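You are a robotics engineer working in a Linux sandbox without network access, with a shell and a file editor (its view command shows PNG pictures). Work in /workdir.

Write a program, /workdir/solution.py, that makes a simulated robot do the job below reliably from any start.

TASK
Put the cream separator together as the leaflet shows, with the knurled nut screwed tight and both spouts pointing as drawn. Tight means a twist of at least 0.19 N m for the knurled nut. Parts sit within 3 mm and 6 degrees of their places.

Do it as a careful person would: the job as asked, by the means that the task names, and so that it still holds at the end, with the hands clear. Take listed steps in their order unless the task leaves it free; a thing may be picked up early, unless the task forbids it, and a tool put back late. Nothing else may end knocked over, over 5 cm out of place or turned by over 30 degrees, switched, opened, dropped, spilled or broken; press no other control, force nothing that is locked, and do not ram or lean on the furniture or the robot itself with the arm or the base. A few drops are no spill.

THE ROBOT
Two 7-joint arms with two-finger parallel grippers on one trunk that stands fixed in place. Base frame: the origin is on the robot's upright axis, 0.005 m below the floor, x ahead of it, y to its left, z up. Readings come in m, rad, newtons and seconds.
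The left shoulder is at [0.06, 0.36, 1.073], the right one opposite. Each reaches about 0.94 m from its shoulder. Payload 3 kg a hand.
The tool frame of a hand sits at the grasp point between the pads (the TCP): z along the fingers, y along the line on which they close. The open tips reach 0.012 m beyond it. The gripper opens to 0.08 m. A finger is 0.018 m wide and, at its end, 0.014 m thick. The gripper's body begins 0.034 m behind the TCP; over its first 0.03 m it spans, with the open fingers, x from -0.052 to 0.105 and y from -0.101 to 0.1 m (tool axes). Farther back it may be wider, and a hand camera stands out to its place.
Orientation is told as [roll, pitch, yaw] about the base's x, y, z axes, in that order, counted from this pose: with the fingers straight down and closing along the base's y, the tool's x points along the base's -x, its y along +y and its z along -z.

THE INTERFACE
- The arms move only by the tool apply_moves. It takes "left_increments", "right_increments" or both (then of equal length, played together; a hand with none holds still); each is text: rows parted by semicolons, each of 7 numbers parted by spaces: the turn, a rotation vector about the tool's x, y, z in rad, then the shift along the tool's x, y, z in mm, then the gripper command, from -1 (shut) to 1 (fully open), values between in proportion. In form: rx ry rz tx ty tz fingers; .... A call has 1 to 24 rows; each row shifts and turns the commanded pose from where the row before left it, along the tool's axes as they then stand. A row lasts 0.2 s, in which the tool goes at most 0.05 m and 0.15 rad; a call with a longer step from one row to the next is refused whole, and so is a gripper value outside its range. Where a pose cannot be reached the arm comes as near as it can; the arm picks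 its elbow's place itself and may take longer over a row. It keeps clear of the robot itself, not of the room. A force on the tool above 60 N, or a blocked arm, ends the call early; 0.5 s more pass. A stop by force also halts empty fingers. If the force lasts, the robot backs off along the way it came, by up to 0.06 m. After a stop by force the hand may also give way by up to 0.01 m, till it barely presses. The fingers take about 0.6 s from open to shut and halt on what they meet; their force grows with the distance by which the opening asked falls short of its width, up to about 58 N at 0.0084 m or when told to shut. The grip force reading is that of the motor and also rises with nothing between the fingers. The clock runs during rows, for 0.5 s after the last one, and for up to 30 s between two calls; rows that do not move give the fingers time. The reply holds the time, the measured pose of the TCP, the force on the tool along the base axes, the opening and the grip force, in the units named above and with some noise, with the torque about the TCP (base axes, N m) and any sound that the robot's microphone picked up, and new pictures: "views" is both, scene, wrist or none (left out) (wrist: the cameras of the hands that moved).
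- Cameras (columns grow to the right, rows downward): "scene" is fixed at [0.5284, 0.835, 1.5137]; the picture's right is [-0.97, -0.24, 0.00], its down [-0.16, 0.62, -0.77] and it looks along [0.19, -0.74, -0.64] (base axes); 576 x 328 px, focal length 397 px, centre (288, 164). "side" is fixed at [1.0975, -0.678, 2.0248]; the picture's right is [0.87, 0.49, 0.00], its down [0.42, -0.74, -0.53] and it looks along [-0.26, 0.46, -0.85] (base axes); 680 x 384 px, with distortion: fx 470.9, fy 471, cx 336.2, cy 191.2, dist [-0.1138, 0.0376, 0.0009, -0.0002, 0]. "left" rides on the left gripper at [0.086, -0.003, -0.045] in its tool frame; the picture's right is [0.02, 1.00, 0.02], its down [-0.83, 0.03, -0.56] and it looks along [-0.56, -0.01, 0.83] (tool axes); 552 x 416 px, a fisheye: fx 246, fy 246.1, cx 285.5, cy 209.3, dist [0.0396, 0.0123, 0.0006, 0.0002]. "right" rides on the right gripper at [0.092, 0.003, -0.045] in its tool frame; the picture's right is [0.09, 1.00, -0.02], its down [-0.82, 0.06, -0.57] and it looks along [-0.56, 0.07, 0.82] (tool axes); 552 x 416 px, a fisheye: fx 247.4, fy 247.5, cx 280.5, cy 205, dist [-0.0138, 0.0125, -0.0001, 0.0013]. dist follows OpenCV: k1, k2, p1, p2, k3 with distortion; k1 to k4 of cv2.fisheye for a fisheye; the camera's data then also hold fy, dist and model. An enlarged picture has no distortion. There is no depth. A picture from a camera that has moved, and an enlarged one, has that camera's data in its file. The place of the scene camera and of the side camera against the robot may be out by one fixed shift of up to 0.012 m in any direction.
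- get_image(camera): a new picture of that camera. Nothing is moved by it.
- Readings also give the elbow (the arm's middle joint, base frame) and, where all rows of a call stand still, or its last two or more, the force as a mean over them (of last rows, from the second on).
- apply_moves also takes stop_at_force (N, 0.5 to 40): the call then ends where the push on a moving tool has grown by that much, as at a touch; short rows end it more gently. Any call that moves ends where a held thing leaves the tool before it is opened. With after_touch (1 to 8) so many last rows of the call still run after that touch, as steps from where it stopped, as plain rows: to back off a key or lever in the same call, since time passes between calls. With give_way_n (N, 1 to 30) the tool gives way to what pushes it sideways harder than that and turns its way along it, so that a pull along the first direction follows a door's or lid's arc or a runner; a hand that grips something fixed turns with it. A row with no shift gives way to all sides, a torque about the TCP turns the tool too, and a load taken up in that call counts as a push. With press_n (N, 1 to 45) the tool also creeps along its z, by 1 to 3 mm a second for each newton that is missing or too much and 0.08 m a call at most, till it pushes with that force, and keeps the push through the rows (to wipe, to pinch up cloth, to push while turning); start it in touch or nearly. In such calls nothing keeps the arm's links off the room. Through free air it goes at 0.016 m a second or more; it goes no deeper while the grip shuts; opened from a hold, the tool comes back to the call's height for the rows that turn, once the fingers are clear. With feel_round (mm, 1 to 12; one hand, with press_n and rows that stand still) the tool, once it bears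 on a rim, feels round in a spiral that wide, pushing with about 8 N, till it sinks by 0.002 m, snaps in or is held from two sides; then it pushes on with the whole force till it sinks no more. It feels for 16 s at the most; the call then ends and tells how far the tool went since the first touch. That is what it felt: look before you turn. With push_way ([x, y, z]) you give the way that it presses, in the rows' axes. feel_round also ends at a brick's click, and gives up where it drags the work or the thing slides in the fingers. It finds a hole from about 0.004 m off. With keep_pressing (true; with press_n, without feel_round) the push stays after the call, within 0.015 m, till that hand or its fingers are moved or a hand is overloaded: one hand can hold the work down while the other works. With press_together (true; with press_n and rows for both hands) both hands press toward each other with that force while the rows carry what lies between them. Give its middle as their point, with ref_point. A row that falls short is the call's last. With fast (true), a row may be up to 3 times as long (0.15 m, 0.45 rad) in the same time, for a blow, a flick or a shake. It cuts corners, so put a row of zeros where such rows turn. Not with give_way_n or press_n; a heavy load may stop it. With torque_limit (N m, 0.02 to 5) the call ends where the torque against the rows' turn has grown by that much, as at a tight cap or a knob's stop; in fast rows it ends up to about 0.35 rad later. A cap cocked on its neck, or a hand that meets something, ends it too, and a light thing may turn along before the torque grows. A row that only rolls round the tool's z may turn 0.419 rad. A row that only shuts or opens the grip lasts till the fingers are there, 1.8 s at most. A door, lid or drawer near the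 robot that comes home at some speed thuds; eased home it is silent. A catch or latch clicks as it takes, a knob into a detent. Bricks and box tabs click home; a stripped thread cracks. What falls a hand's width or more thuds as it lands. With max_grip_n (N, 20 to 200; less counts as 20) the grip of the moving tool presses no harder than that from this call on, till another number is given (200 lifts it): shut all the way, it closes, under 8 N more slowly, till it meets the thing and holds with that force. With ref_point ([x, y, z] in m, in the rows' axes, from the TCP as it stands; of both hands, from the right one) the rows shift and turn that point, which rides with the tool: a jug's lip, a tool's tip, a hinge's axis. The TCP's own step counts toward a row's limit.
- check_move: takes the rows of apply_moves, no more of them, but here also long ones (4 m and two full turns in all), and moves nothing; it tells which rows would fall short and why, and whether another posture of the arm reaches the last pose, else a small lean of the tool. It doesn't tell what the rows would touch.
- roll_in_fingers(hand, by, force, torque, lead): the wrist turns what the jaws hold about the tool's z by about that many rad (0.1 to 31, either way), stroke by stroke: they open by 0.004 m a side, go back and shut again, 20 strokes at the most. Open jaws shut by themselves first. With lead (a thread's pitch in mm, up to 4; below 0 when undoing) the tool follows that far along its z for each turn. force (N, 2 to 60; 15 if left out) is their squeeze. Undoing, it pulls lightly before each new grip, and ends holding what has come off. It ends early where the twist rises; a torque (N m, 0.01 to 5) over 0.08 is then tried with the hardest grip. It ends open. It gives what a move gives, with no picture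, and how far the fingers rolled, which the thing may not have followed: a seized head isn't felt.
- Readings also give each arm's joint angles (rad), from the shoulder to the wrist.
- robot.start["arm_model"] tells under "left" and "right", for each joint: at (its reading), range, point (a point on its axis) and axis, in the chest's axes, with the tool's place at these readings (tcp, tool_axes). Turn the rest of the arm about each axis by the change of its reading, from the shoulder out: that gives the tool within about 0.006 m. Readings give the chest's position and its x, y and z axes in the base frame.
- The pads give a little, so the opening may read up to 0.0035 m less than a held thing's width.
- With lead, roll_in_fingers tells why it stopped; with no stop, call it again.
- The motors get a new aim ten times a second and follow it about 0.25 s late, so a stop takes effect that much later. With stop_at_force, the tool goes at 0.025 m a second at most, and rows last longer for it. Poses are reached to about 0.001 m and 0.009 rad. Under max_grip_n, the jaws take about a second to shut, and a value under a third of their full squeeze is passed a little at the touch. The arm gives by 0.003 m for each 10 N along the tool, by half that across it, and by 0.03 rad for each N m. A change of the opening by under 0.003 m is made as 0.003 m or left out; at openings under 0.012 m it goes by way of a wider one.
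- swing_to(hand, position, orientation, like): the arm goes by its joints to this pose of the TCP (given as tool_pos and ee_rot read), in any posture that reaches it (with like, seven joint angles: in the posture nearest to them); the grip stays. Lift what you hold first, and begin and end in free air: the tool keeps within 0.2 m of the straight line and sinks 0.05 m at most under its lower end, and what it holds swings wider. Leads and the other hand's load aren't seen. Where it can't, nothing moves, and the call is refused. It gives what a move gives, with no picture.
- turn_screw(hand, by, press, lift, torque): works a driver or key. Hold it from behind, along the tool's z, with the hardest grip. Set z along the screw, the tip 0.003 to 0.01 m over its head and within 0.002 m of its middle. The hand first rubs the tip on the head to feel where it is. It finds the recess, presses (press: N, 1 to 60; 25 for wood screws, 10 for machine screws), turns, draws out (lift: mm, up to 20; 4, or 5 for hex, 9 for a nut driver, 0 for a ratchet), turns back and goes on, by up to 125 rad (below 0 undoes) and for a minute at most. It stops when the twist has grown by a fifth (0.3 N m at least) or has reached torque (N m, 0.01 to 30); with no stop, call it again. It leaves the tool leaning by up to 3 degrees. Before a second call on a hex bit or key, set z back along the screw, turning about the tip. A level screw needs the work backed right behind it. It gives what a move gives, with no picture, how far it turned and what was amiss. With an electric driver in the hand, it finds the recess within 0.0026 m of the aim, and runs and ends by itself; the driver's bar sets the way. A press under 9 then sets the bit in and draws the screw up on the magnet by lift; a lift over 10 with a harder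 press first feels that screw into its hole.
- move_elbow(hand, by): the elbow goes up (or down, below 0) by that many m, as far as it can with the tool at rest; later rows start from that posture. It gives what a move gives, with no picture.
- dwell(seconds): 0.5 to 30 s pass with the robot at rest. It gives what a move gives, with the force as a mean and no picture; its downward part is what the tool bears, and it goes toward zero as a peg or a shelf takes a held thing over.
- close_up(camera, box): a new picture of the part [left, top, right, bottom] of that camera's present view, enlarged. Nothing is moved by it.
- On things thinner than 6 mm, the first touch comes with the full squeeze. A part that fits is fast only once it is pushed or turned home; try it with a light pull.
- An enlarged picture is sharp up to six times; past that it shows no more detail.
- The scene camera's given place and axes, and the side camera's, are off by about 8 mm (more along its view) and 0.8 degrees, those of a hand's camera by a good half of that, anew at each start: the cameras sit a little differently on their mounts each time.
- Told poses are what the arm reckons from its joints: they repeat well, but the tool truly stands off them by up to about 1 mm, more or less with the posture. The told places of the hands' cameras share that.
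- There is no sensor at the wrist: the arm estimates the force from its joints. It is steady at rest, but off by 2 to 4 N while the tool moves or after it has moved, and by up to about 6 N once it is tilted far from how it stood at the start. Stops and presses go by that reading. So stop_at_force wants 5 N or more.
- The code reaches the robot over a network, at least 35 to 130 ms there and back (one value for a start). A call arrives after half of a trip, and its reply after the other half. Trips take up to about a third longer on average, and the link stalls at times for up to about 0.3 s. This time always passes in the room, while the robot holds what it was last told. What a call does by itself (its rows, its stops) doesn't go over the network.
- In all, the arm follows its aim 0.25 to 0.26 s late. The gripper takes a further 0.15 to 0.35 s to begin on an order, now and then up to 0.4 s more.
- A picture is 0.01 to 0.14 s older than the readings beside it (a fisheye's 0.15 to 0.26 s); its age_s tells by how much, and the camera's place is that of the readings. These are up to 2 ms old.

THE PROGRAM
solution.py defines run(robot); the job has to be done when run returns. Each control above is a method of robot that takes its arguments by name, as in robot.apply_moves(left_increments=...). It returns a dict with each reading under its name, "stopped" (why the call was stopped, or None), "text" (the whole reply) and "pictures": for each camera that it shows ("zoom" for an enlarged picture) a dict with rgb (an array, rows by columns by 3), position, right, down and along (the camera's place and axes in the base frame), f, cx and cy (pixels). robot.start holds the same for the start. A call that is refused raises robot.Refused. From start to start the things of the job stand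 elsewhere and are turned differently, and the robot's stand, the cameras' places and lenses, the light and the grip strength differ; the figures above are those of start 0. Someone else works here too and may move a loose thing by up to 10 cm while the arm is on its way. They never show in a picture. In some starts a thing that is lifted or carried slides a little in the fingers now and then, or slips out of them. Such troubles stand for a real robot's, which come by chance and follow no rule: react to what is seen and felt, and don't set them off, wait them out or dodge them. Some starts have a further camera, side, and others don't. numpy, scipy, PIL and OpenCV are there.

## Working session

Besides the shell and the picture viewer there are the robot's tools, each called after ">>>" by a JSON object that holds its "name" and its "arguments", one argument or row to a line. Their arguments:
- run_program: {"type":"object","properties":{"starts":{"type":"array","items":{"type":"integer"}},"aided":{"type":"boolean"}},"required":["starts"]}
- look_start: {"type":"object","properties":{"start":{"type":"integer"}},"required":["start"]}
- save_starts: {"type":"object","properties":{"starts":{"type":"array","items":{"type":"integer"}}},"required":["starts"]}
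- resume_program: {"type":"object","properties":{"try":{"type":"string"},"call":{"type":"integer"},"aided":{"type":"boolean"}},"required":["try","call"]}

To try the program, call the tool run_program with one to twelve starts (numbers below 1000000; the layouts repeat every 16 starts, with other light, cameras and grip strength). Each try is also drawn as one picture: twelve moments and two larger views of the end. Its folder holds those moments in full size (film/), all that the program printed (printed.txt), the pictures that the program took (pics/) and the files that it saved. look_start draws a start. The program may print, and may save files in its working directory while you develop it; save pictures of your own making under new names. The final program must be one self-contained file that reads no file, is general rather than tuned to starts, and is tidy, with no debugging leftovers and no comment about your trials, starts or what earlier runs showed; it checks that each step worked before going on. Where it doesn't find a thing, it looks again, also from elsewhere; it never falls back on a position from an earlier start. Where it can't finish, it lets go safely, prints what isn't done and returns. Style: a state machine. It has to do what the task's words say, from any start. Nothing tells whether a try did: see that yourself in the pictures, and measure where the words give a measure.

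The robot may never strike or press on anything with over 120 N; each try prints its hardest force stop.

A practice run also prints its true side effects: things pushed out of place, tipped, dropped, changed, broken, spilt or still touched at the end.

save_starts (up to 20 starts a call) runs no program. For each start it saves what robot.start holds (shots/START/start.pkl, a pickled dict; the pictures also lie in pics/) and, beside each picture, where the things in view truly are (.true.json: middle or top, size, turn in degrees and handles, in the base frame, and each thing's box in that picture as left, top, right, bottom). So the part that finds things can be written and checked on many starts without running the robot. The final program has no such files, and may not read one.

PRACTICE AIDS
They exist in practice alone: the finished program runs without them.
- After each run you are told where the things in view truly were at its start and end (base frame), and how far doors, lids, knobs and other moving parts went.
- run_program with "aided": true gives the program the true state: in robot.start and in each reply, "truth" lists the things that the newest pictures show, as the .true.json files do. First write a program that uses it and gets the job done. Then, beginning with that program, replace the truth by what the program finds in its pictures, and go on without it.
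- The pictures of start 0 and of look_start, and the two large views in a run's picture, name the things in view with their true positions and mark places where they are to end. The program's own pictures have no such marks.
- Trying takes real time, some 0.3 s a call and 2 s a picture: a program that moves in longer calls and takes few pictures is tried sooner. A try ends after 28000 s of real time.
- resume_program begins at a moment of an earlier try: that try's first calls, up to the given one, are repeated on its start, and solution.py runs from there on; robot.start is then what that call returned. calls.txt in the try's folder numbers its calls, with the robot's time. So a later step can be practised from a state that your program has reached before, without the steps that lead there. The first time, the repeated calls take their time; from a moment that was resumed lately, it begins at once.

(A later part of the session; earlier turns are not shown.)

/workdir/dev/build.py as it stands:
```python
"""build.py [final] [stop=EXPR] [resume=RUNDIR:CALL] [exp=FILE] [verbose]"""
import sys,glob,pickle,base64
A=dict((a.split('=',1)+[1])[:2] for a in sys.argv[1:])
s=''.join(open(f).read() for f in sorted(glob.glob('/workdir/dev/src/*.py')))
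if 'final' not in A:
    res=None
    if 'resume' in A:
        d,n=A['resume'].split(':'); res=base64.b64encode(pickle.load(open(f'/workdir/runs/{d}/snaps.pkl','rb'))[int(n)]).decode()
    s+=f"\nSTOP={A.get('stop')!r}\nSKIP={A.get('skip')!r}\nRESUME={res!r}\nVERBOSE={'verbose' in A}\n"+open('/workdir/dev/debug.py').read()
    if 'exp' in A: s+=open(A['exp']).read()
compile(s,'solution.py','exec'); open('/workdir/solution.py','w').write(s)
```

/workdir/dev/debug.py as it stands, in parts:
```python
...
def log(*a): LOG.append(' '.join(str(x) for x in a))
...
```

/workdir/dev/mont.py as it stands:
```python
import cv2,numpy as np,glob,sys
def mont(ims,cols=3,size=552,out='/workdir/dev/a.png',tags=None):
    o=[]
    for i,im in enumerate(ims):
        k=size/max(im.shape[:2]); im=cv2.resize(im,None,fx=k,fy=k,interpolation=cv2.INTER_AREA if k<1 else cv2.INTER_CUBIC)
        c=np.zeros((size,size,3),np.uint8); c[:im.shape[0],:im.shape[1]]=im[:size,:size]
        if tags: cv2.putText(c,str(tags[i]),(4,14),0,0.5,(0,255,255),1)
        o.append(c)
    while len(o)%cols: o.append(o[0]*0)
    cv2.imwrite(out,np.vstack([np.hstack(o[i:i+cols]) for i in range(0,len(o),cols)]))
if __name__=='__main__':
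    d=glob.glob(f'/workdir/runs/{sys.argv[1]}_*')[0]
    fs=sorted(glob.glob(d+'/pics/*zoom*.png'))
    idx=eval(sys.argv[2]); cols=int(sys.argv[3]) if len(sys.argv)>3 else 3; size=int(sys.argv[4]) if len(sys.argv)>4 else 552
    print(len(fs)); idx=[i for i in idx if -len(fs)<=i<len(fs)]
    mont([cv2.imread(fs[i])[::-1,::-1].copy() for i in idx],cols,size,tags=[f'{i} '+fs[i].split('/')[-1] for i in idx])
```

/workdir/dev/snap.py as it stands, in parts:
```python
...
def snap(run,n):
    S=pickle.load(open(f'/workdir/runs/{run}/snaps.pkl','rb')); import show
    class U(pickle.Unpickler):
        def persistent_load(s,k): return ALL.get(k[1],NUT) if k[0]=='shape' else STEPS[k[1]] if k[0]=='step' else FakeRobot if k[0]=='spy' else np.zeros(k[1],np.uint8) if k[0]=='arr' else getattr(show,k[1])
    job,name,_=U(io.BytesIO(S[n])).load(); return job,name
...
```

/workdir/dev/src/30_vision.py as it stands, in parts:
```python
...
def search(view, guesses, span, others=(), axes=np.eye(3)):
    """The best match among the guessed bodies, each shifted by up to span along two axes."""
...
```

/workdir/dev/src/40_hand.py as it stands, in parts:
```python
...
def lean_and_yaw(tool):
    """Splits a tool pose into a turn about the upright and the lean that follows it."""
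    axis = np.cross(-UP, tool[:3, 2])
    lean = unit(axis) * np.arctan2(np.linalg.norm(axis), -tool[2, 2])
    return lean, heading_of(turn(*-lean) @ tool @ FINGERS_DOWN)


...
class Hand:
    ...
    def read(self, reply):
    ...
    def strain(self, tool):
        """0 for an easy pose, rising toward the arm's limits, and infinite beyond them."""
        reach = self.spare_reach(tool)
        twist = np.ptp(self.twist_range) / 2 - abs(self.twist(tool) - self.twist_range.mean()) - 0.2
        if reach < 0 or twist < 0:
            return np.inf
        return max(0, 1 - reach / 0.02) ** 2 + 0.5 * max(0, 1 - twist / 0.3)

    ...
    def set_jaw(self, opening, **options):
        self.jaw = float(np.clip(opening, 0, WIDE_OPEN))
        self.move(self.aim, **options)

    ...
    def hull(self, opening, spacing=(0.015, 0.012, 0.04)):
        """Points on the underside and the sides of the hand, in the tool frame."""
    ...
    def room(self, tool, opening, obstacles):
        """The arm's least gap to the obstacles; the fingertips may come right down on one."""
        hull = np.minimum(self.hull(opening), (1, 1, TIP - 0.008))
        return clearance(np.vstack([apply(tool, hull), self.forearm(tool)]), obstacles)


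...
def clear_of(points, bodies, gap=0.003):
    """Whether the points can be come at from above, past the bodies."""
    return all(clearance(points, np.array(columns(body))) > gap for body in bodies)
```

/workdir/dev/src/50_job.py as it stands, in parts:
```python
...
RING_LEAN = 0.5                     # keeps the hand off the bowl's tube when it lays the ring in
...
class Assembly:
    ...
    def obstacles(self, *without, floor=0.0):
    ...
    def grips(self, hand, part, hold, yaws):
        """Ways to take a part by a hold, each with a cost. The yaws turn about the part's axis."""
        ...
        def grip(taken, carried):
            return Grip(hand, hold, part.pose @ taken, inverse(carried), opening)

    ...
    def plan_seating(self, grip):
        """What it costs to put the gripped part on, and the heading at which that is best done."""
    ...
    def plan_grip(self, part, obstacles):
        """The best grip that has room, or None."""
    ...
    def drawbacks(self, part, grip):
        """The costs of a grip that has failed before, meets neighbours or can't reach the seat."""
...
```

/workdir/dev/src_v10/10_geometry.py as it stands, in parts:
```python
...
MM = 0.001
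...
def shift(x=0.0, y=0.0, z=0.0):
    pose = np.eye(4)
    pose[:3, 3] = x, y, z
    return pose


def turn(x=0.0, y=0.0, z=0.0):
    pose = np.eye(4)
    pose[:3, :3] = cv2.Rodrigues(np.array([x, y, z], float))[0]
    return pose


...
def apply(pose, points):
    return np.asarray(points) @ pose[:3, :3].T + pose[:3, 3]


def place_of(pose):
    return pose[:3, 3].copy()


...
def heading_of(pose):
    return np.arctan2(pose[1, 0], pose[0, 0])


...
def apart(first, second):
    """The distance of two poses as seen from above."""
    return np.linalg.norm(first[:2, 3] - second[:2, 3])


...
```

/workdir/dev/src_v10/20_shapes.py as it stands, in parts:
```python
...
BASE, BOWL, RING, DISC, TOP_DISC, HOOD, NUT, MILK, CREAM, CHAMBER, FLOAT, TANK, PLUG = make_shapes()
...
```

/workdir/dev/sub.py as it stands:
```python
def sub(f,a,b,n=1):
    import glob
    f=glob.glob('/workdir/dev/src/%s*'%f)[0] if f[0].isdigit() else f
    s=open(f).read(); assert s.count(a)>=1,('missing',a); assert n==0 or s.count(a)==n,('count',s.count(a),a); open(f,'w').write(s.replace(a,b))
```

```bash
cd /workdir/dev && grep -v "^     [a-z]" ../runs/075_start82/log.txt | cut -c1-190 | head -90
```

```text
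@141 t0 r0/86MB take rubber ring right
      #144  {'stop_at_force': 8} [ 702.5 -154.8  778.9] F [0.4, 0.3, 3.2] Tz 0.08 o 0.0172 0.8 
      #145  {'max_grip_n': 200} [ 702.7 -154.5  779.2] F [0.3, 0.2, 4.0] Tz 0.06 o 0.0018 0.0 
      #146  {'max_grip_n': 20} [ 702.9 -154.6  778.9] F [-0.4, -1.2, 5.5] Tz 0.06 o 0.0 31.4 
      #147  {'stop_at_force': 25} [ 702.8 -155.1  807.6] F [0.1, -0.7, 0.7] Tz 0.0 o 0.0 29.8 
@147 t290 r31/88MB carry rubber ring right
@148 t294 r45/96MB lay_ring rubber ring right
      #150  {'stop_at_force': 6.0} [720.2  66.2 860.8] F [2.2, -0.5, 0.6] Tz 0.04 o 0.0 27.2 
      #155  {'max_grip_n': 200} [720.   65.7 859.5] F [1.5, -1.0, 1.2] Tz 0.14 o 0.0059 0.1 
@156 t307 r108/96MB check rubber ring right
      #159 swing_to {'hand': 'right', 'position': [0.42, -0.52, 1.17], 'orientation': [0.0, 0.0, 0.0], 'like': [-0.4, -0.5, 0.0, 2.3, 0.0, 1.3, -0.4]} [ 420.3 -520.2 1169.6] F [0.8, -0.8, 0.
    fit#162 1 rubber ring [711.5 100.  828.9] h9.8 t4.3 m0.41 TRUE-seen [  12.4 -113.1  -75.8] yaw None tilt None z 0.761
    fit#162 1 rubber ring [717.9  96.5 841.4] h-10.9 t21.8 m0.32 TRUE-seen [   6.8 -109.4  -88.2] yaw None tilt None z 0.761
    fit#164 1 rubber ring [712.4  99.5 830.5] h8.8 t2.1 m0.42 TRUE-seen [  11.5 -112.5  -77.4] yaw None tilt None z 0.761
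    fit#164 1 rubber ring [708.8  93.3 845.4] h-83.2 t10.2 m0.31 TRUE-seen [  15.2 -106.6  -92.3] yaw None tilt None z 0.761
    fit#164 2 rubber ring [711.5 100.3 828.4] h9.8 t4.6 m0.39 TRUE-seen [  12.4 -113.4  -75.3] yaw None tilt None z 0.761
    fit#164 2 rubber ring [717.9  96.7 841.2] h-10.7 t22.1 m0.23 TRUE-seen [   6.8 -109.6  -88. ] yaw None tilt None z 0.761
    fit#164 2 rubber ring [712.5  99.9 830. ] h8.8 t1.9 m0.31 TRUE-seen [  11.5 -113.   -76.9] yaw None tilt None z 0.761
    fit#164 2 rubber ring [708.9  93.4 845.1] h-83.4 t9.7 m0.20 TRUE-seen [  15.1 -106.7  -92. ] yaw None tilt None z 0.761
    fit#164 2 rubber ring [712.7  99.7 831.1] h9.4 t0.8 m0.22 TRUE-seen [  11.3 -112.8  -78. ] yaw None tilt None z 0.761
    fit#166 1 rubber ring [719.7 101.9 831.8] h16.3 t20.6 m0.34 TRUE-seen [   4.7 -114.3  -78.6] yaw None tilt None z 0.761
    fit#166 1 rubber ring [714.6  93.9 843. ] h-36.5 t6.7 m0.32 TRUE-seen [   9.6 -106.9  -89.9] yaw None tilt None z 0.761
    fit#166 3 rubber ring [711.4 100.2 828.4] h9.8 t4.9 m0.36 TRUE-seen [  12.4 -113.3  -75.3] yaw None tilt None z 0.761
    fit#166 3 rubber ring [717.9  96.8 841.3] h-10.4 t22.4 m0.22 TRUE-seen [   6.8 -109.6  -88.1] yaw None tilt None z 0.761
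    fit#166 3 rubber ring [712.6 100.  829.9] h8.9 t2.0 m0.29 TRUE-seen [  11.4 -113.1  -76.9] yaw None tilt None z 0.761
    fit#166 3 rubber ring [708.8  93.4 845.1] h-83.5 t9.9 m0.17 TRUE-seen [  15.2 -106.7  -92. ] yaw None tilt None z 0.761
    fit#166 3 rubber ring [719.6 101.8 831.9] h16.0 t20.7 m0.21 TRUE-seen [   4.8 -114.2  -78.8] yaw None tilt None z 0.761
    fit#166 3 rubber ring [714.8  94.2 842.3] h-36.4 t6.9 m0.18 TRUE-seen [   9.5 -107.2  -89.2] yaw None tilt None z 0.761
    fit#166 3 rubber ring [712.6  99.7 830.6] h9.4 t1.9 m0.25 TRUE-seen [  11.4 -112.7  -77.6] yaw None tilt None z 0.761
PRINT check: the rubber ring isn't seen on its seat
@166 t334 r138/244MB recover rubber ring right
      #168  {'stop_at_force': 25} [ 708.7   88.  1028.2] F [-0.1, -0.7, 0.6] Tz 0.06 o 0.0801 0.0 
@168 t342 r143/244MB look_for rubber ring right
    fit#170 1 rubber ring [718.1  97.3 838.5] h14.2 t24.4 m0.32 TRUE-seen [   6.7 -110.2  -85.2] yaw None tilt None z 0.761
    fit#170 1 rubber ring [714.8  93.7 843.2] h-36.0 t6.7 m0.32 TRUE-seen [   9.4 -106.7  -90.2] yaw None tilt None z 0.761
    fit#172 1 rubber ring [711.9  99.9 830.6] h9.5 t2.3 m0.43 TRUE-seen [  12.  -112.9  -77.5] yaw None tilt None z 0.761
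    fit#172 1 rubber ring [705.1  97.4 845.6] h-128.1 t10.4 m0.30 TRUE-seen [  18.7 -110.7  -92.5] yaw None tilt None z 0.761
    fit#174 1 rubber ring [714.9 100.6 824.2] h5.6 t10.7 m0.51 TRUE-seen [   8.9 -113.9  -71.1] yaw None tilt None z 0.761
    fit#174 1 rubber ring [710.2  93.8 842.5] h-82.3 t11.5 m0.32 TRUE-seen [  13.9 -107.2  -89.4] yaw None tilt None z 0.761
    locate#182 1 first 0.60 rubber ring [723.1 -11.5 755.1] h1.8 t5.4 m0.38 TRUE-seen [ 0.7 -1.5 -2. ] yaw None tilt None z 0.761
    locate#188 109 first 0.00 rubber ring [674.7 218.2 714.8] h-2.7 t59.4 m0.17 TRUE-seen [  49.4 -229.5   39.2] yaw None tilt None z 0.761
    locate#194 109 first 0.00 rubber ring [723.3 -11.8 753.4] h101.8 t13.4 m0.45 TRUE-seen [ 0.3 -1.2 -0.2] yaw None tilt None z 0.761
    locate#198 109 first 0.00 rubber ring [978.9 149.9 751.3] h100.3 t46.2 m0.24 TRUE-seen [-256.2 -163.2    2.4] yaw None tilt None z 0.761
      #209 swing_to {'hand': 'left', 'position': [0.42, 0.52, 1.17], 'orientation': [0.0, 0.0, 0.0], 'like': [-0.4, -0.5, 0.0, 2.3, 0.0, 1.3, -0.4]} [ 420.4  520.2 1170. ] F [-0.2, -1.2, -0.
    locate#225 1 first 0.64 rubber ring [723.6 -10.7 757.5] h-0.1 t2.4 m0.34 TRUE-seen [ 0.4 -2.2 -4.4] yaw None tilt None z 0.761
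    locate#229 1 first 0.57 rubber ring [723.4 -12.3 753.8] h-1.1 t5.7 m0.41 TRUE-seen [ 0.4 -0.7 -0.7] yaw None tilt None z 0.761
@245 t529 r337/247MB choose rubber ring right
@245 t529 r337/247MB draw_near rubber ring right
PRINT draw_near: the rubber ring can't be reached
@245 t529 r337/247MB recover rubber ring right
      #246  {'stop_at_force': 25} [ 777.1 -457.5 1077. ] F [-0.1, -0.7, -1.0] Tz 0.1 o 0.0801 0.0 
@246 t531 r339/247MB look_for rubber ring right
    locate#255 109 first 0.00 rubber ring [683.4 182.6 737.9] h60.3 t74.0 m0.21 TRUE-seen [  39.  -194.7   16.6] yaw None tilt None z 0.761
      #257 swing_to {'hand': 'left', 'position': [0.42, 0.52, 1.17], 'orientation': [0.0, 0.0, 0.0], 'like': [-0.4, -0.5, 0.0, 2.3, 0.0, 1.3, -0.4]} [ 420.1  519.9 1169.9] F [0.1, -1.1, 0.4]
    locate#263 109 first 0.00 rubber ring [723.3 -11.7 753.9] h102.9 t13.5 m0.48 TRUE-seen [ 0.3 -1.3 -0.8] yaw None tilt None z 0.761
@263 t578 r390/247MB choose rubber ring left
@263 t578 r390/247MB draw_near rubber ring left
PRINT draw_near: the rubber ring can't be reached
@263 t578 r390/247MB recover rubber ring left
      #264  {'stop_at_force': 25} [ 698.7   16.3 1003.6] F [0.8, -0.8, -0.7] Tz -0.2 o 0.0801 0.1 
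@264 t587 r396/247MB survey rubber ring left
    locate#286 1 first 0.66 float [662.3 212.7 745.7] h2.8 t0.1 m0.80 TRUE-seen [ 0.7 -0.6  0.2] yaw -92.0 tilt 0 z [0.746, 0.778]
    locate#291 1 first 0.63 tap plug [ 746.2 -259.5  757.6] h51.9 t0.1 m0.64 TRUE-seen [-0.2  0.6 -0.5] yaw 52.0 tilt 0 z [0.757, 0.845]
      #296 swing_to {'hand': 'left', 'position': [0.42, 0.52, 1.17], 'orientation': [0.0, 0.0, 0.0], 'like': [-0.4, -0.5, 0.0, 2.3, 0.0, 1.3, -0.4]} [ 419.9  519.8 1170. ] F [-0.2, -1.0, 2.0
    locate#298 1 first 0.62 milk tank [572.1 398.9 747.3] h-2.0 t0.4 m0.65 TRUE-seen [ 0.6  0.1 -1.1] yaw -77.0 tilt 0 z [0.746, 0.83]
    locate#302 1 first 0.52 rubber ring [723.5 -12.3 754.1] h-0.6 t3.0 m0.41 TRUE-seen [ 0.4 -0.6 -1. ] yaw None tilt None z 0.761
    locate#306 1 first 0.50 rubber ring [723.4 -11.5 755.2] h-2.4 t3.2 m0.37 TRUE-seen [ 0.5 -1.5 -2.2] yaw None tilt None z 0.761
    locate#310 1 first 0.46 rubber ring [723.3 -10.4 758.2] h-1.3 t3.9 m0.34 TRUE-seen [ 0.7 -2.5 -5.1] yaw None tilt None z 0.761
    locate#314 1 first 0.47 rubber ring [723.3 -12.2 753.9] h0.2 t4.6 m0.43 TRUE-seen [ 0.5 -0.8 -0.8] yaw None tilt None z 0.761
@314 t714 r526/247MB choose rubber ring left
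@314 t714 r526/247MB look_for rubber ring left
    locate#320 1 first 0.58 rubber ring [723.3 -12.1 753.9] h-0.5 t4.6 m0.44 TRUE-seen [ 0.5 -0.9 -0.8] yaw None tilt None z 0.761
    locate#326 109 first 0.00 rubber ring [715.  188.6 761.3] h-27.3 t74.9 m0.20 TRUE-seen [   9.8 -200.    -6.8] yaw None tilt None z 0.761
    locate#332 109 first 0.00 rubber ring [723.4 -11.5 753.6] h101.0 t13.7 m0.45 TRUE-seen [ 0.2 -1.6 -0.5] yaw None tilt None z 0.761
@332 t752 r573/247MB choose rubber ring left
@332 t752 r573/247MB draw_near rubber ring left
PRINT draw_near: the rubber ring can't be reached
@332 t752 r573/247MB recover rubber ring left
      #333  {'stop_at_force': 25} [ 694.5   12.9 1003.8] F [-0.1, -0.7, 0.8] Tz -0.03 o 0.0801 0.1 
@333 t761 r580/247MB look_for rubber ring left
    locate#339 1 first 0.62 rubber ring [723.3 -12.4 754. ] h0.7 t4.2 m0.42 TRUE-seen [ 0.5 -0.6 -0.9] yaw None tilt None z 0.761
    locate#345 109 first 0.00 rubber ring [687.7 149.4 792.3] h-160.2 t94.2 m0.20 TRUE-seen [  36.9 -164.2  -37.2] yaw None tilt None z 0.761
    locate#351 109 first 0.00 rubber ring [723.3 -11.4 754.3] h103.5 t14.3 m0.47 TRUE-seen [ 0.2 -1.6 -1.2] yaw None tilt None z 0.761
@351 t798 r628/247MB choose rubber ring left
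@351 t798 r628/247MB draw_near rubber ring left
PRINT draw_near: the rubber ring can't be reached
@351 t798 r628/247MB recover rubber ring left
      #352  {'stop_at_force': 25} [ 691.7   10.1 1004.1] F [-1.2, -0.8, -0.1] Tz -0.04 o 0.0801 0.0 
@352 t806 r634/247MB look_for rubber ring left
    locate#358 1 first 0.61 rubber ring [723.3 -12.3 754.1] h1.0 t4.5 m0.40 TRUE-seen [ 0.5 -0.7 -1. ] yaw None tilt None z 0.761
```

```bash
cd /workdir/dev && cat snap.py; grep -n "@.*choose rubber" ../runs/072_start82/log.txt ../runs/072_start77/log.txt ../runs/063_start61/log.txt ../runs/056_start50/log.txt ../runs/072_start79/log.txt ../runs/065_start72/log.txt| awk -F: '!s[$1]++' | cut -c1-120; grep -n "def finger_boxes" -A12 src/*.py
```

```text
"""from snap import * ; job,state=snap(run,call)"""
import io,types
from show import *
np.set_printoptions(suppress=True,precision=1,linewidth=200)
class FakeRobot:
    class Refused(Exception): pass
def snap(run,n):
    S=pickle.load(open(f'/workdir/runs/{run}/snaps.pkl','rb')); import show
    class U(pickle.Unpickler):
        def persistent_load(s,k): return ALL.get(k[1],NUT) if k[0]=='shape' else STEPS[k[1]] if k[0]=='step' else FakeRobot if k[0]=='spy' else np.zeros(k[1],np.uint8) if k[0]=='arr' else getattr(show,k[1])
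    job,name,_=U(io.BytesIO(S[n])).load(); return job,name
def desc(b): return '%s %s h%.0f t%.0f m%.2f' % (b.shape.name, b.middle * 1e3, np.degrees(heading_of(b.pose)), np.degrees(tilt_of(b.pose)), b.match)
../runs/072_start82/log.txt:75:@137 t272 r323/323MB choose rubber ring right
../runs/072_start77/log.txt:63:@115 t235 r256/324MB choose rubber ring right
../runs/063_start61/log.txt:66:@132 t276 r255/325MB choose rubber ring right
../runs/056_start50/log.txt:61:@106 t200 r223 choose rubber ring right
../runs/072_start79/log.txt:60:@104 t226 r259/327MB choose rubber ring left
../runs/065_start72/log.txt:64:@119 t243 r239/325MB choose rubber ring right
src/20_shapes.py:297:def finger_boxes(opening):
src/20_shapes.py-298-    """The fingers and the gripper's body, as (low corner, high corner) in the tool frame."""
src/20_shapes.py-299-    boxes = [((-0.022, -0.103, -0.105), (0.022, 0.103, -0.034))]
src/20_shapes.py-300-    for side in (-1, 1):
src/20_shapes.py-301-        for inner, outer, back, front in ((0, 0.0145, -0.006, TIP), (0.009, 0.021, -0.016, -0.005),
src/20_shapes.py-302-                                          (0.011, 0.028, -0.036, -0.015)):
src/20_shapes.py-303-            near, far = sorted(side * (opening / 2 + y) for y in (inner, outer))
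src/20_shapes.py-304-            half = 0.009 if inner == 0 else 0.011
src/20_shapes.py-305-            boxes.append(((-half, near, back), (half, far, front)))
src/20_shapes.py-306-    return boxes
src/20_shapes.py-307-
src/20_shapes.py-308-
```

```bash
cd /workdir/dev && cat > t33.py <<'E'
from snap import *
import re
for f in sorted(glob.glob('/workdir/runs/0*/log.txt')):
    run=f.split('/')[3]
    if int(run[:3]) not in eval(sys.argv[1]): continue
    m=re.search(r'@(\d+) .* choose rubber',open(f).read())
    if not m: continue
    job,_=snap(run,int(m[1]))
    parts=[b for b in job.loose if b.shape is RING]
    if not parts: continue
    part=parts[0]; job.part=part
    if not hasattr(job,'failed_grips'): job.failed_grips=[]
    obs=job.obstacles(part); best=job.plan_grip(part,obs)
    al=abs(np.cos(lean_and_yaw(best.tool)[1]-job.rails))
    out=[]
    for hand in job.hands:
        for cost,g in job.grips(hand,part,RING.hold,np.array([np.pi/2,-np.pi/2])+job.rails-heading_of(part.pose)):
            st=max(hand.strain(g.tool),hand.strain(shift(z=.12)@g.tool))
            if st==np.inf: continue
            others=[b for b in job.built+job.loose if b is not part and 0.01<apart(b.pose,part.pose)<0.2]
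            t=[b.shape.name[:5] for b in others if not clear_of(apply(g.tool,hand.hull(g.opening)),[b],MM)]
            end=np.sign((place_of(g.tool)-part.middle)[:2]@[np.cos(job.rails),np.sin(job.rails)])
            out.append('%s%+d st%.1f rm%.0f seat%.1f dr%.1f %s'%(hand.side[0],end,st,1e3*hand.room(g.tool,g.opening,obs),job.plan_seating(g)[0],job.drawbacks(part,g),','.join(t)))
    print(run,'chosen cos %.2f'%al, ' | '.join(out) if al>0.05 or len(sys.argv)>2 else '')
E
python3 t33.py '(63,65,72)'
```

```text
063_start61 chosen cos 0.61 r+1 st0.0 rm-0 seat0.0 dr4.0 top d | r-1 st0.0 rm-2 seat0.0 dr4.0 knurl,tap p | r-1 st0.0 rm-2 seat0.0 dr4.0 knurl,tap p | r+1 st0.0 rm-0 seat0.0 dr4.0 top d
065_start68 chosen cos 0.61 r+1 st0.0 rm-1 seat0.0 dr4.0 top d | r-1 st0.0 rm-4 seat0.0 dr4.0 tap p | r-1 st0.0 rm-4 seat0.0 dr4.0 tap p | r+1 st0.0 rm-1 seat0.0 dr4.0 top d
065_start69 chosen cos 0.92 r+1 st0.0 rm-0 seat0.0 dr4.0 top d | r-1 st0.2 rm-2 seat0.0 dr4.0 tap p | r-1 st0.0 rm-2 seat0.0 dr4.0 tap p | r+1 st0.0 rm-0 seat0.0 dr4.0 top d
065_start70 chosen cos 0.00 
065_start71 chosen cos 0.71 r+1 st0.0 rm-3 seat0.0 dr4.0 top d | r-1 st0.0 rm-4 seat0.0 dr4.0 tap p | r-1 st0.0 rm-4 seat0.0 dr4.0 tap p | r+1 st0.0 rm-3 seat0.0 dr4.0 top d
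065_start72 chosen cos 0.38 r+1 st0.0 rm1 seat0.0 dr0.0  | r-1 st0.0 rm-6 seat0.0 dr4.0 knurl,tap p | r-1 st0.0 rm-6 seat0.0 dr4.0 knurl,tap p | r+1 st0.0 rm1 seat0.0 dr0.0 
065_start73 chosen cos 0.38 r+1 st0.0 rm-3 seat0.3 dr4.3 top d | r-1 st0.0 rm4 seat0.0 dr4.0 knurl | r-1 st0.0 rm4 seat0.0 dr4.0 knurl | r+1 st0.0 rm-3 seat0.1 dr4.1 top d | l+1 st0.0 rm-3 seat0.0 dr4.0 top d | l+1 st0.0 rm-3 seat0.0 dr4.0 top d
065_start74 chosen cos 0.00 
065_start75 chosen cos 0.00 
072_start76 chosen cos 0.61 r+1 st0.0 rm-1 seat0.0 dr4.0 top d | r-1 st0.0 rm-5 seat0.0 dr4.0 tap p | r-1 st0.0 rm-5 seat0.0 dr4.0 tap p | r+1 st0.0 rm-1 seat0.0 dr4.0 top d
072_start77 chosen cos 0.61 r+1 st0.0 rm-1 seat0.0 dr4.0 top d | r-1 st0.0 rm-2 seat0.0 dr4.0 knurl,tap p | r-1 st0.0 rm-2 seat0.0 dr4.0 knurl,tap p | r+1 st0.0 rm-1 seat0.0 dr4.0 top d
072_start78 chosen cos 0.79 r+1 st0.0 rm-0 seat0.0 dr4.0 top d | r-1 st0.0 rm3 seat0.0 dr4.0 knurl | r-1 st0.0 rm3 seat0.0 dr4.0 knurl | r+1 st0.0 rm-0 seat0.0 dr4.0 top d
072_start79 chosen cos 0.38 r+1 st0.0 rm1 seat0.2 dr0.2  | r-1 st0.0 rm-4 seat0.0 dr4.0 knurl,tap p | r-1 st0.0 rm-4 seat0.0 dr4.0 knurl,tap p | r+1 st0.0 rm1 seat0.0 dr0.0 
072_start80 chosen cos 0.00 
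072_start81 chosen cos 0.00 
072_start82 chosen cos 0.26 r+1 st0.0 rm1 seat0.3 dr4.3 top d | r-1 st0.0 rm-4 seat0.0 dr4.0 tap p | r-1 st0.0 rm-4 seat0.0 dr4.0 tap p | r+1 st0.0 rm1 seat0.0 dr4.0 top d | l+1 st0.1 rm1 seat0.0 dr4.0 top d | l+1 st0.1 rm1 seat0.0 dr4.0 top d
072_start83 chosen cos 0.38 r+1 st0.0 rm-2 seat0.0 dr4.0 top d | r-1 st0.0 rm-5 seat0.0 dr4.0 knurl,tap p | r-1 st0.0 rm-5 seat0.0 dr4.0 knurl,tap p | r+1 st0.0 rm-2 seat0.0 dr4.0 top d
```

```bash
cd /workdir/dev && grep -v "^     [a-z]" ../runs/075_start82/log.txt | grep -v "locate#\|swing_to" | cut -c1-170 | tail -32; python3 show.py 075_start82 "[182,194]" 2 420 raw
```

```text
@333 t761 r580/247MB look_for rubber ring left
@351 t798 r628/247MB choose rubber ring left
@351 t798 r628/247MB draw_near rubber ring left
PRINT draw_near: the rubber ring can't be reached
@351 t798 r628/247MB recover rubber ring left
      #352  {'stop_at_force': 25} [ 691.7   10.1 1004.1] F [-1.2, -0.8, -0.1] Tz -0.04 o 0.0801 0.0 
@352 t806 r634/247MB look_for rubber ring left
@370 t842 r677/247MB choose rubber ring left
@370 t842 r678/247MB draw_near rubber ring left
PRINT draw_near: the rubber ring can't be reached
@370 t842 r678/247MB recover rubber ring left
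      #371  {'stop_at_force': 25} [ 690.7   10.6 1004.1] F [-0.6, -1.5, -0.9] Tz 0.17 o 0.0801 0.2 
@371 t850 r682/247MB survey rubber ring left
@420 t974 r814/247MB choose rubber ring right
@420 t974 r814/247MB look_for rubber ring right
@482 t1123 r948/247MB choose rubber ring right
    grip rubber ring right yaw 99 lean 0.23 reach 0.042 room -0.001
@482 t1123 r948/247MB approach rubber ring right
    fit#484 1 rubber ring [723.4 -13.3 754.3] h52.3 t12.9 m0.38 TRUE-seen [ 0.2  0.5 -1.2] yaw None tilt None z 0.761
    fit#486 1 rubber ring [723.5 -13.8 754.1] h52.3 t12.9 m0.31 TRUE-seen [ 0.1  0.9 -1. ] yaw None tilt None z 0.761
    fit#486 2 rubber ring [723.5 -13.5 754. ] h52.3 t12.9 m0.33 TRUE-seen [ 0.1  0.7 -0.9] yaw None tilt None z 0.761
@486 t1131 r956/247MB take rubber ring right
      #489  {'stop_at_force': 8} [699.  -18.6 772. ] F [0.1, -1.5, 5.9] Tz 0.0 o 0.0165 0.1 
      #490  {'max_grip_n': 200} [698.8 -18.9 771.5] F [1.4, 0.0, 4.3] Tz 0.03 o 0.0018 1.5 
      #491  {'stop_at_force': 25} [698.4 -18.8 799.8] F [0.5, -0.1, 0.3] Tz -0.02 o 0.0015 2.1 
@491 t1139 r977/247MB carry rubber ring right
@492 t1141 r983/247MB lay_ring rubber ring right
      #494  {'stop_at_force': 6.0} [679.4  93.2 859.3] F [1.7, -0.4, 1.6] Tz 0.1 o 0.0015 2.2 
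      #499  {'max_grip_n': 200} [679.1  92.9 859.1] F [0.6, -0.6, 0.9] Tz 0.09 o 0.007 0.0 
@500 t1154 r1012/247MB check rubber ring right
    fit#502 1 rubber ring [712.6  98.7 832. ] h54.7 t0.7 m0.80 TRUE-seen [-0.6  0.3  0.1] yaw None tilt None z 0.835
    fit#502 1 rubber ring [712.3 101.7 830.7] h-98.0 t10.4 m0.49 TRUE-seen [-0.3 -3.1  1.4] yaw None tilt None z 0.835
```

View /workdir/dev/a.png

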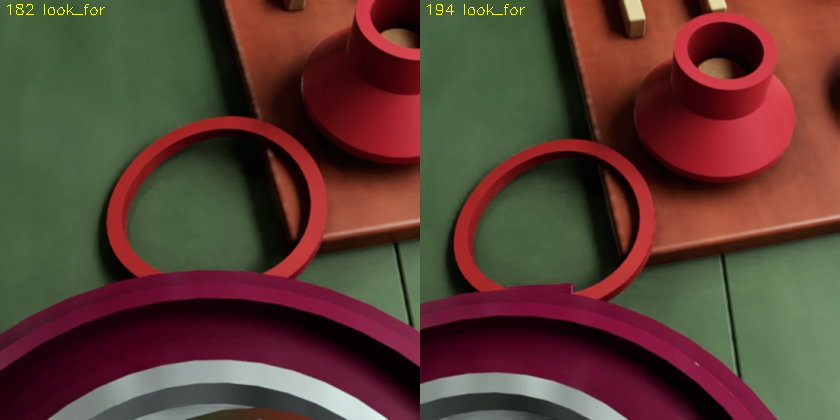

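```bash
cd /workdir/dev && python3 - <<'E'
from sub import sub
sub('50','''            if hand.grip_force < 1:                         # only the very tips have it
                hand.set_jaw(0, max_grip_n=20)
''','')
sub('40','''        self.grip_force = reply[f"{self.side}_grip_force"]
        self.squeezing = self.opening > 0.0007 and self.grip_force > 8
''','''        self.squeezing = self.opening > 0.0007 and reply[f"{self.side}_grip_force"] > 8
''')
sub('50','''                if shape is RING:
                    over_rails = abs(np.cos(heading_of(part.pose) + yaw - self.rails)) > 0.05
                    yield 3 * over_rails, grip(wall @ fingers, wall @ turn(x=-side * RING_LEAN) @ fingers)
''','''                if shape is RING:       # the tips get well round it between its rails, or leaning beside them
                    across = abs(np.cos(heading_of(part.pose) + yaw - self.rails))
                    across *= part.bottom > self.table + 0.014
                    yield 6 * (0.05 < across < 0.95), grip(*(wall @ turn(x=-side * lean) @ fingers
                                                             for lean in (0.2 * (across > 0.95), RING_LEAN)))
''')
E
python3 t33.py '(56,63,65,72)' | cut -c1-60
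```

```text
056_start49 chosen cos 0.00 
056_start50 chosen cos 0.99 r+1 st0.0 rm-0 seat0.3 dr4.3 top
056_start51 chosen cos 1.00 r+1 st0.0 rm-2 seat0.0 dr4.0 top
056_start52 chosen cos 0.99 r+1 st0.0 rm-2 seat0.0 dr4.0 top
056_start53 chosen cos 0.97 r+1 st0.0 rm-1 seat0.0 dr4.0 top
056_start54 chosen cos 0.97 r+1 st0.0 rm-1 seat0.0 dr4.0 top
056_start55 chosen cos 0.97 r+1 st0.0 rm-3 seat0.0 dr4.0 top
063_start61 chosen cos 0.99 r+1 st0.0 rm-0 seat0.0 dr4.0 top
065_start68 chosen cos 0.99 r+1 st0.0 rm-1 seat0.0 dr4.0 top
065_start69 chosen cos 0.99 r+1 st0.0 rm-0 seat0.0 dr4.0 top
065_start70 chosen cos 0.97 r+1 st0.0 rm-1 seat0.0 dr4.0 top
065_start71 chosen cos 0.97 r+1 st0.0 rm-3 seat0.0 dr4.0 top
065_start72 chosen cos 0.97 r+1 st0.0 rm1 seat0.0 dr0.0  | r
065_start73 chosen cos 0.99 r+1 st0.0 rm-3 seat0.3 dr4.3 top
065_start74 chosen cos 0.00 
065_start75 chosen cos 0.00 
072_start76 chosen cos 0.99 r+1 st0.0 rm-1 seat0.0 dr4.0 top
072_start77 chosen cos 0.99 r+1 st0.0 rm-1 seat0.0 dr4.0 top
072_start78 chosen cos 0.97 r+1 st0.0 rm-0 seat0.0 dr4.0 top
072_start79 chosen cos 1.00 r+1 st0.0 rm1 seat0.2 dr0.2  | r
072_start80 chosen cos 0.00 
072_start81 chosen cos 0.00 
072_start82 chosen cos 0.99 r+1 st0.0 rm1 seat0.3 dr4.3 top 
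072_start83 chosen cos 1.00 r+1 st0.0 rm-2 seat0.0 dr4.0 top
```

```bash
cd /workdir/dev && python3 build.py 'stop=done==2'
```

```text
(no output)
```

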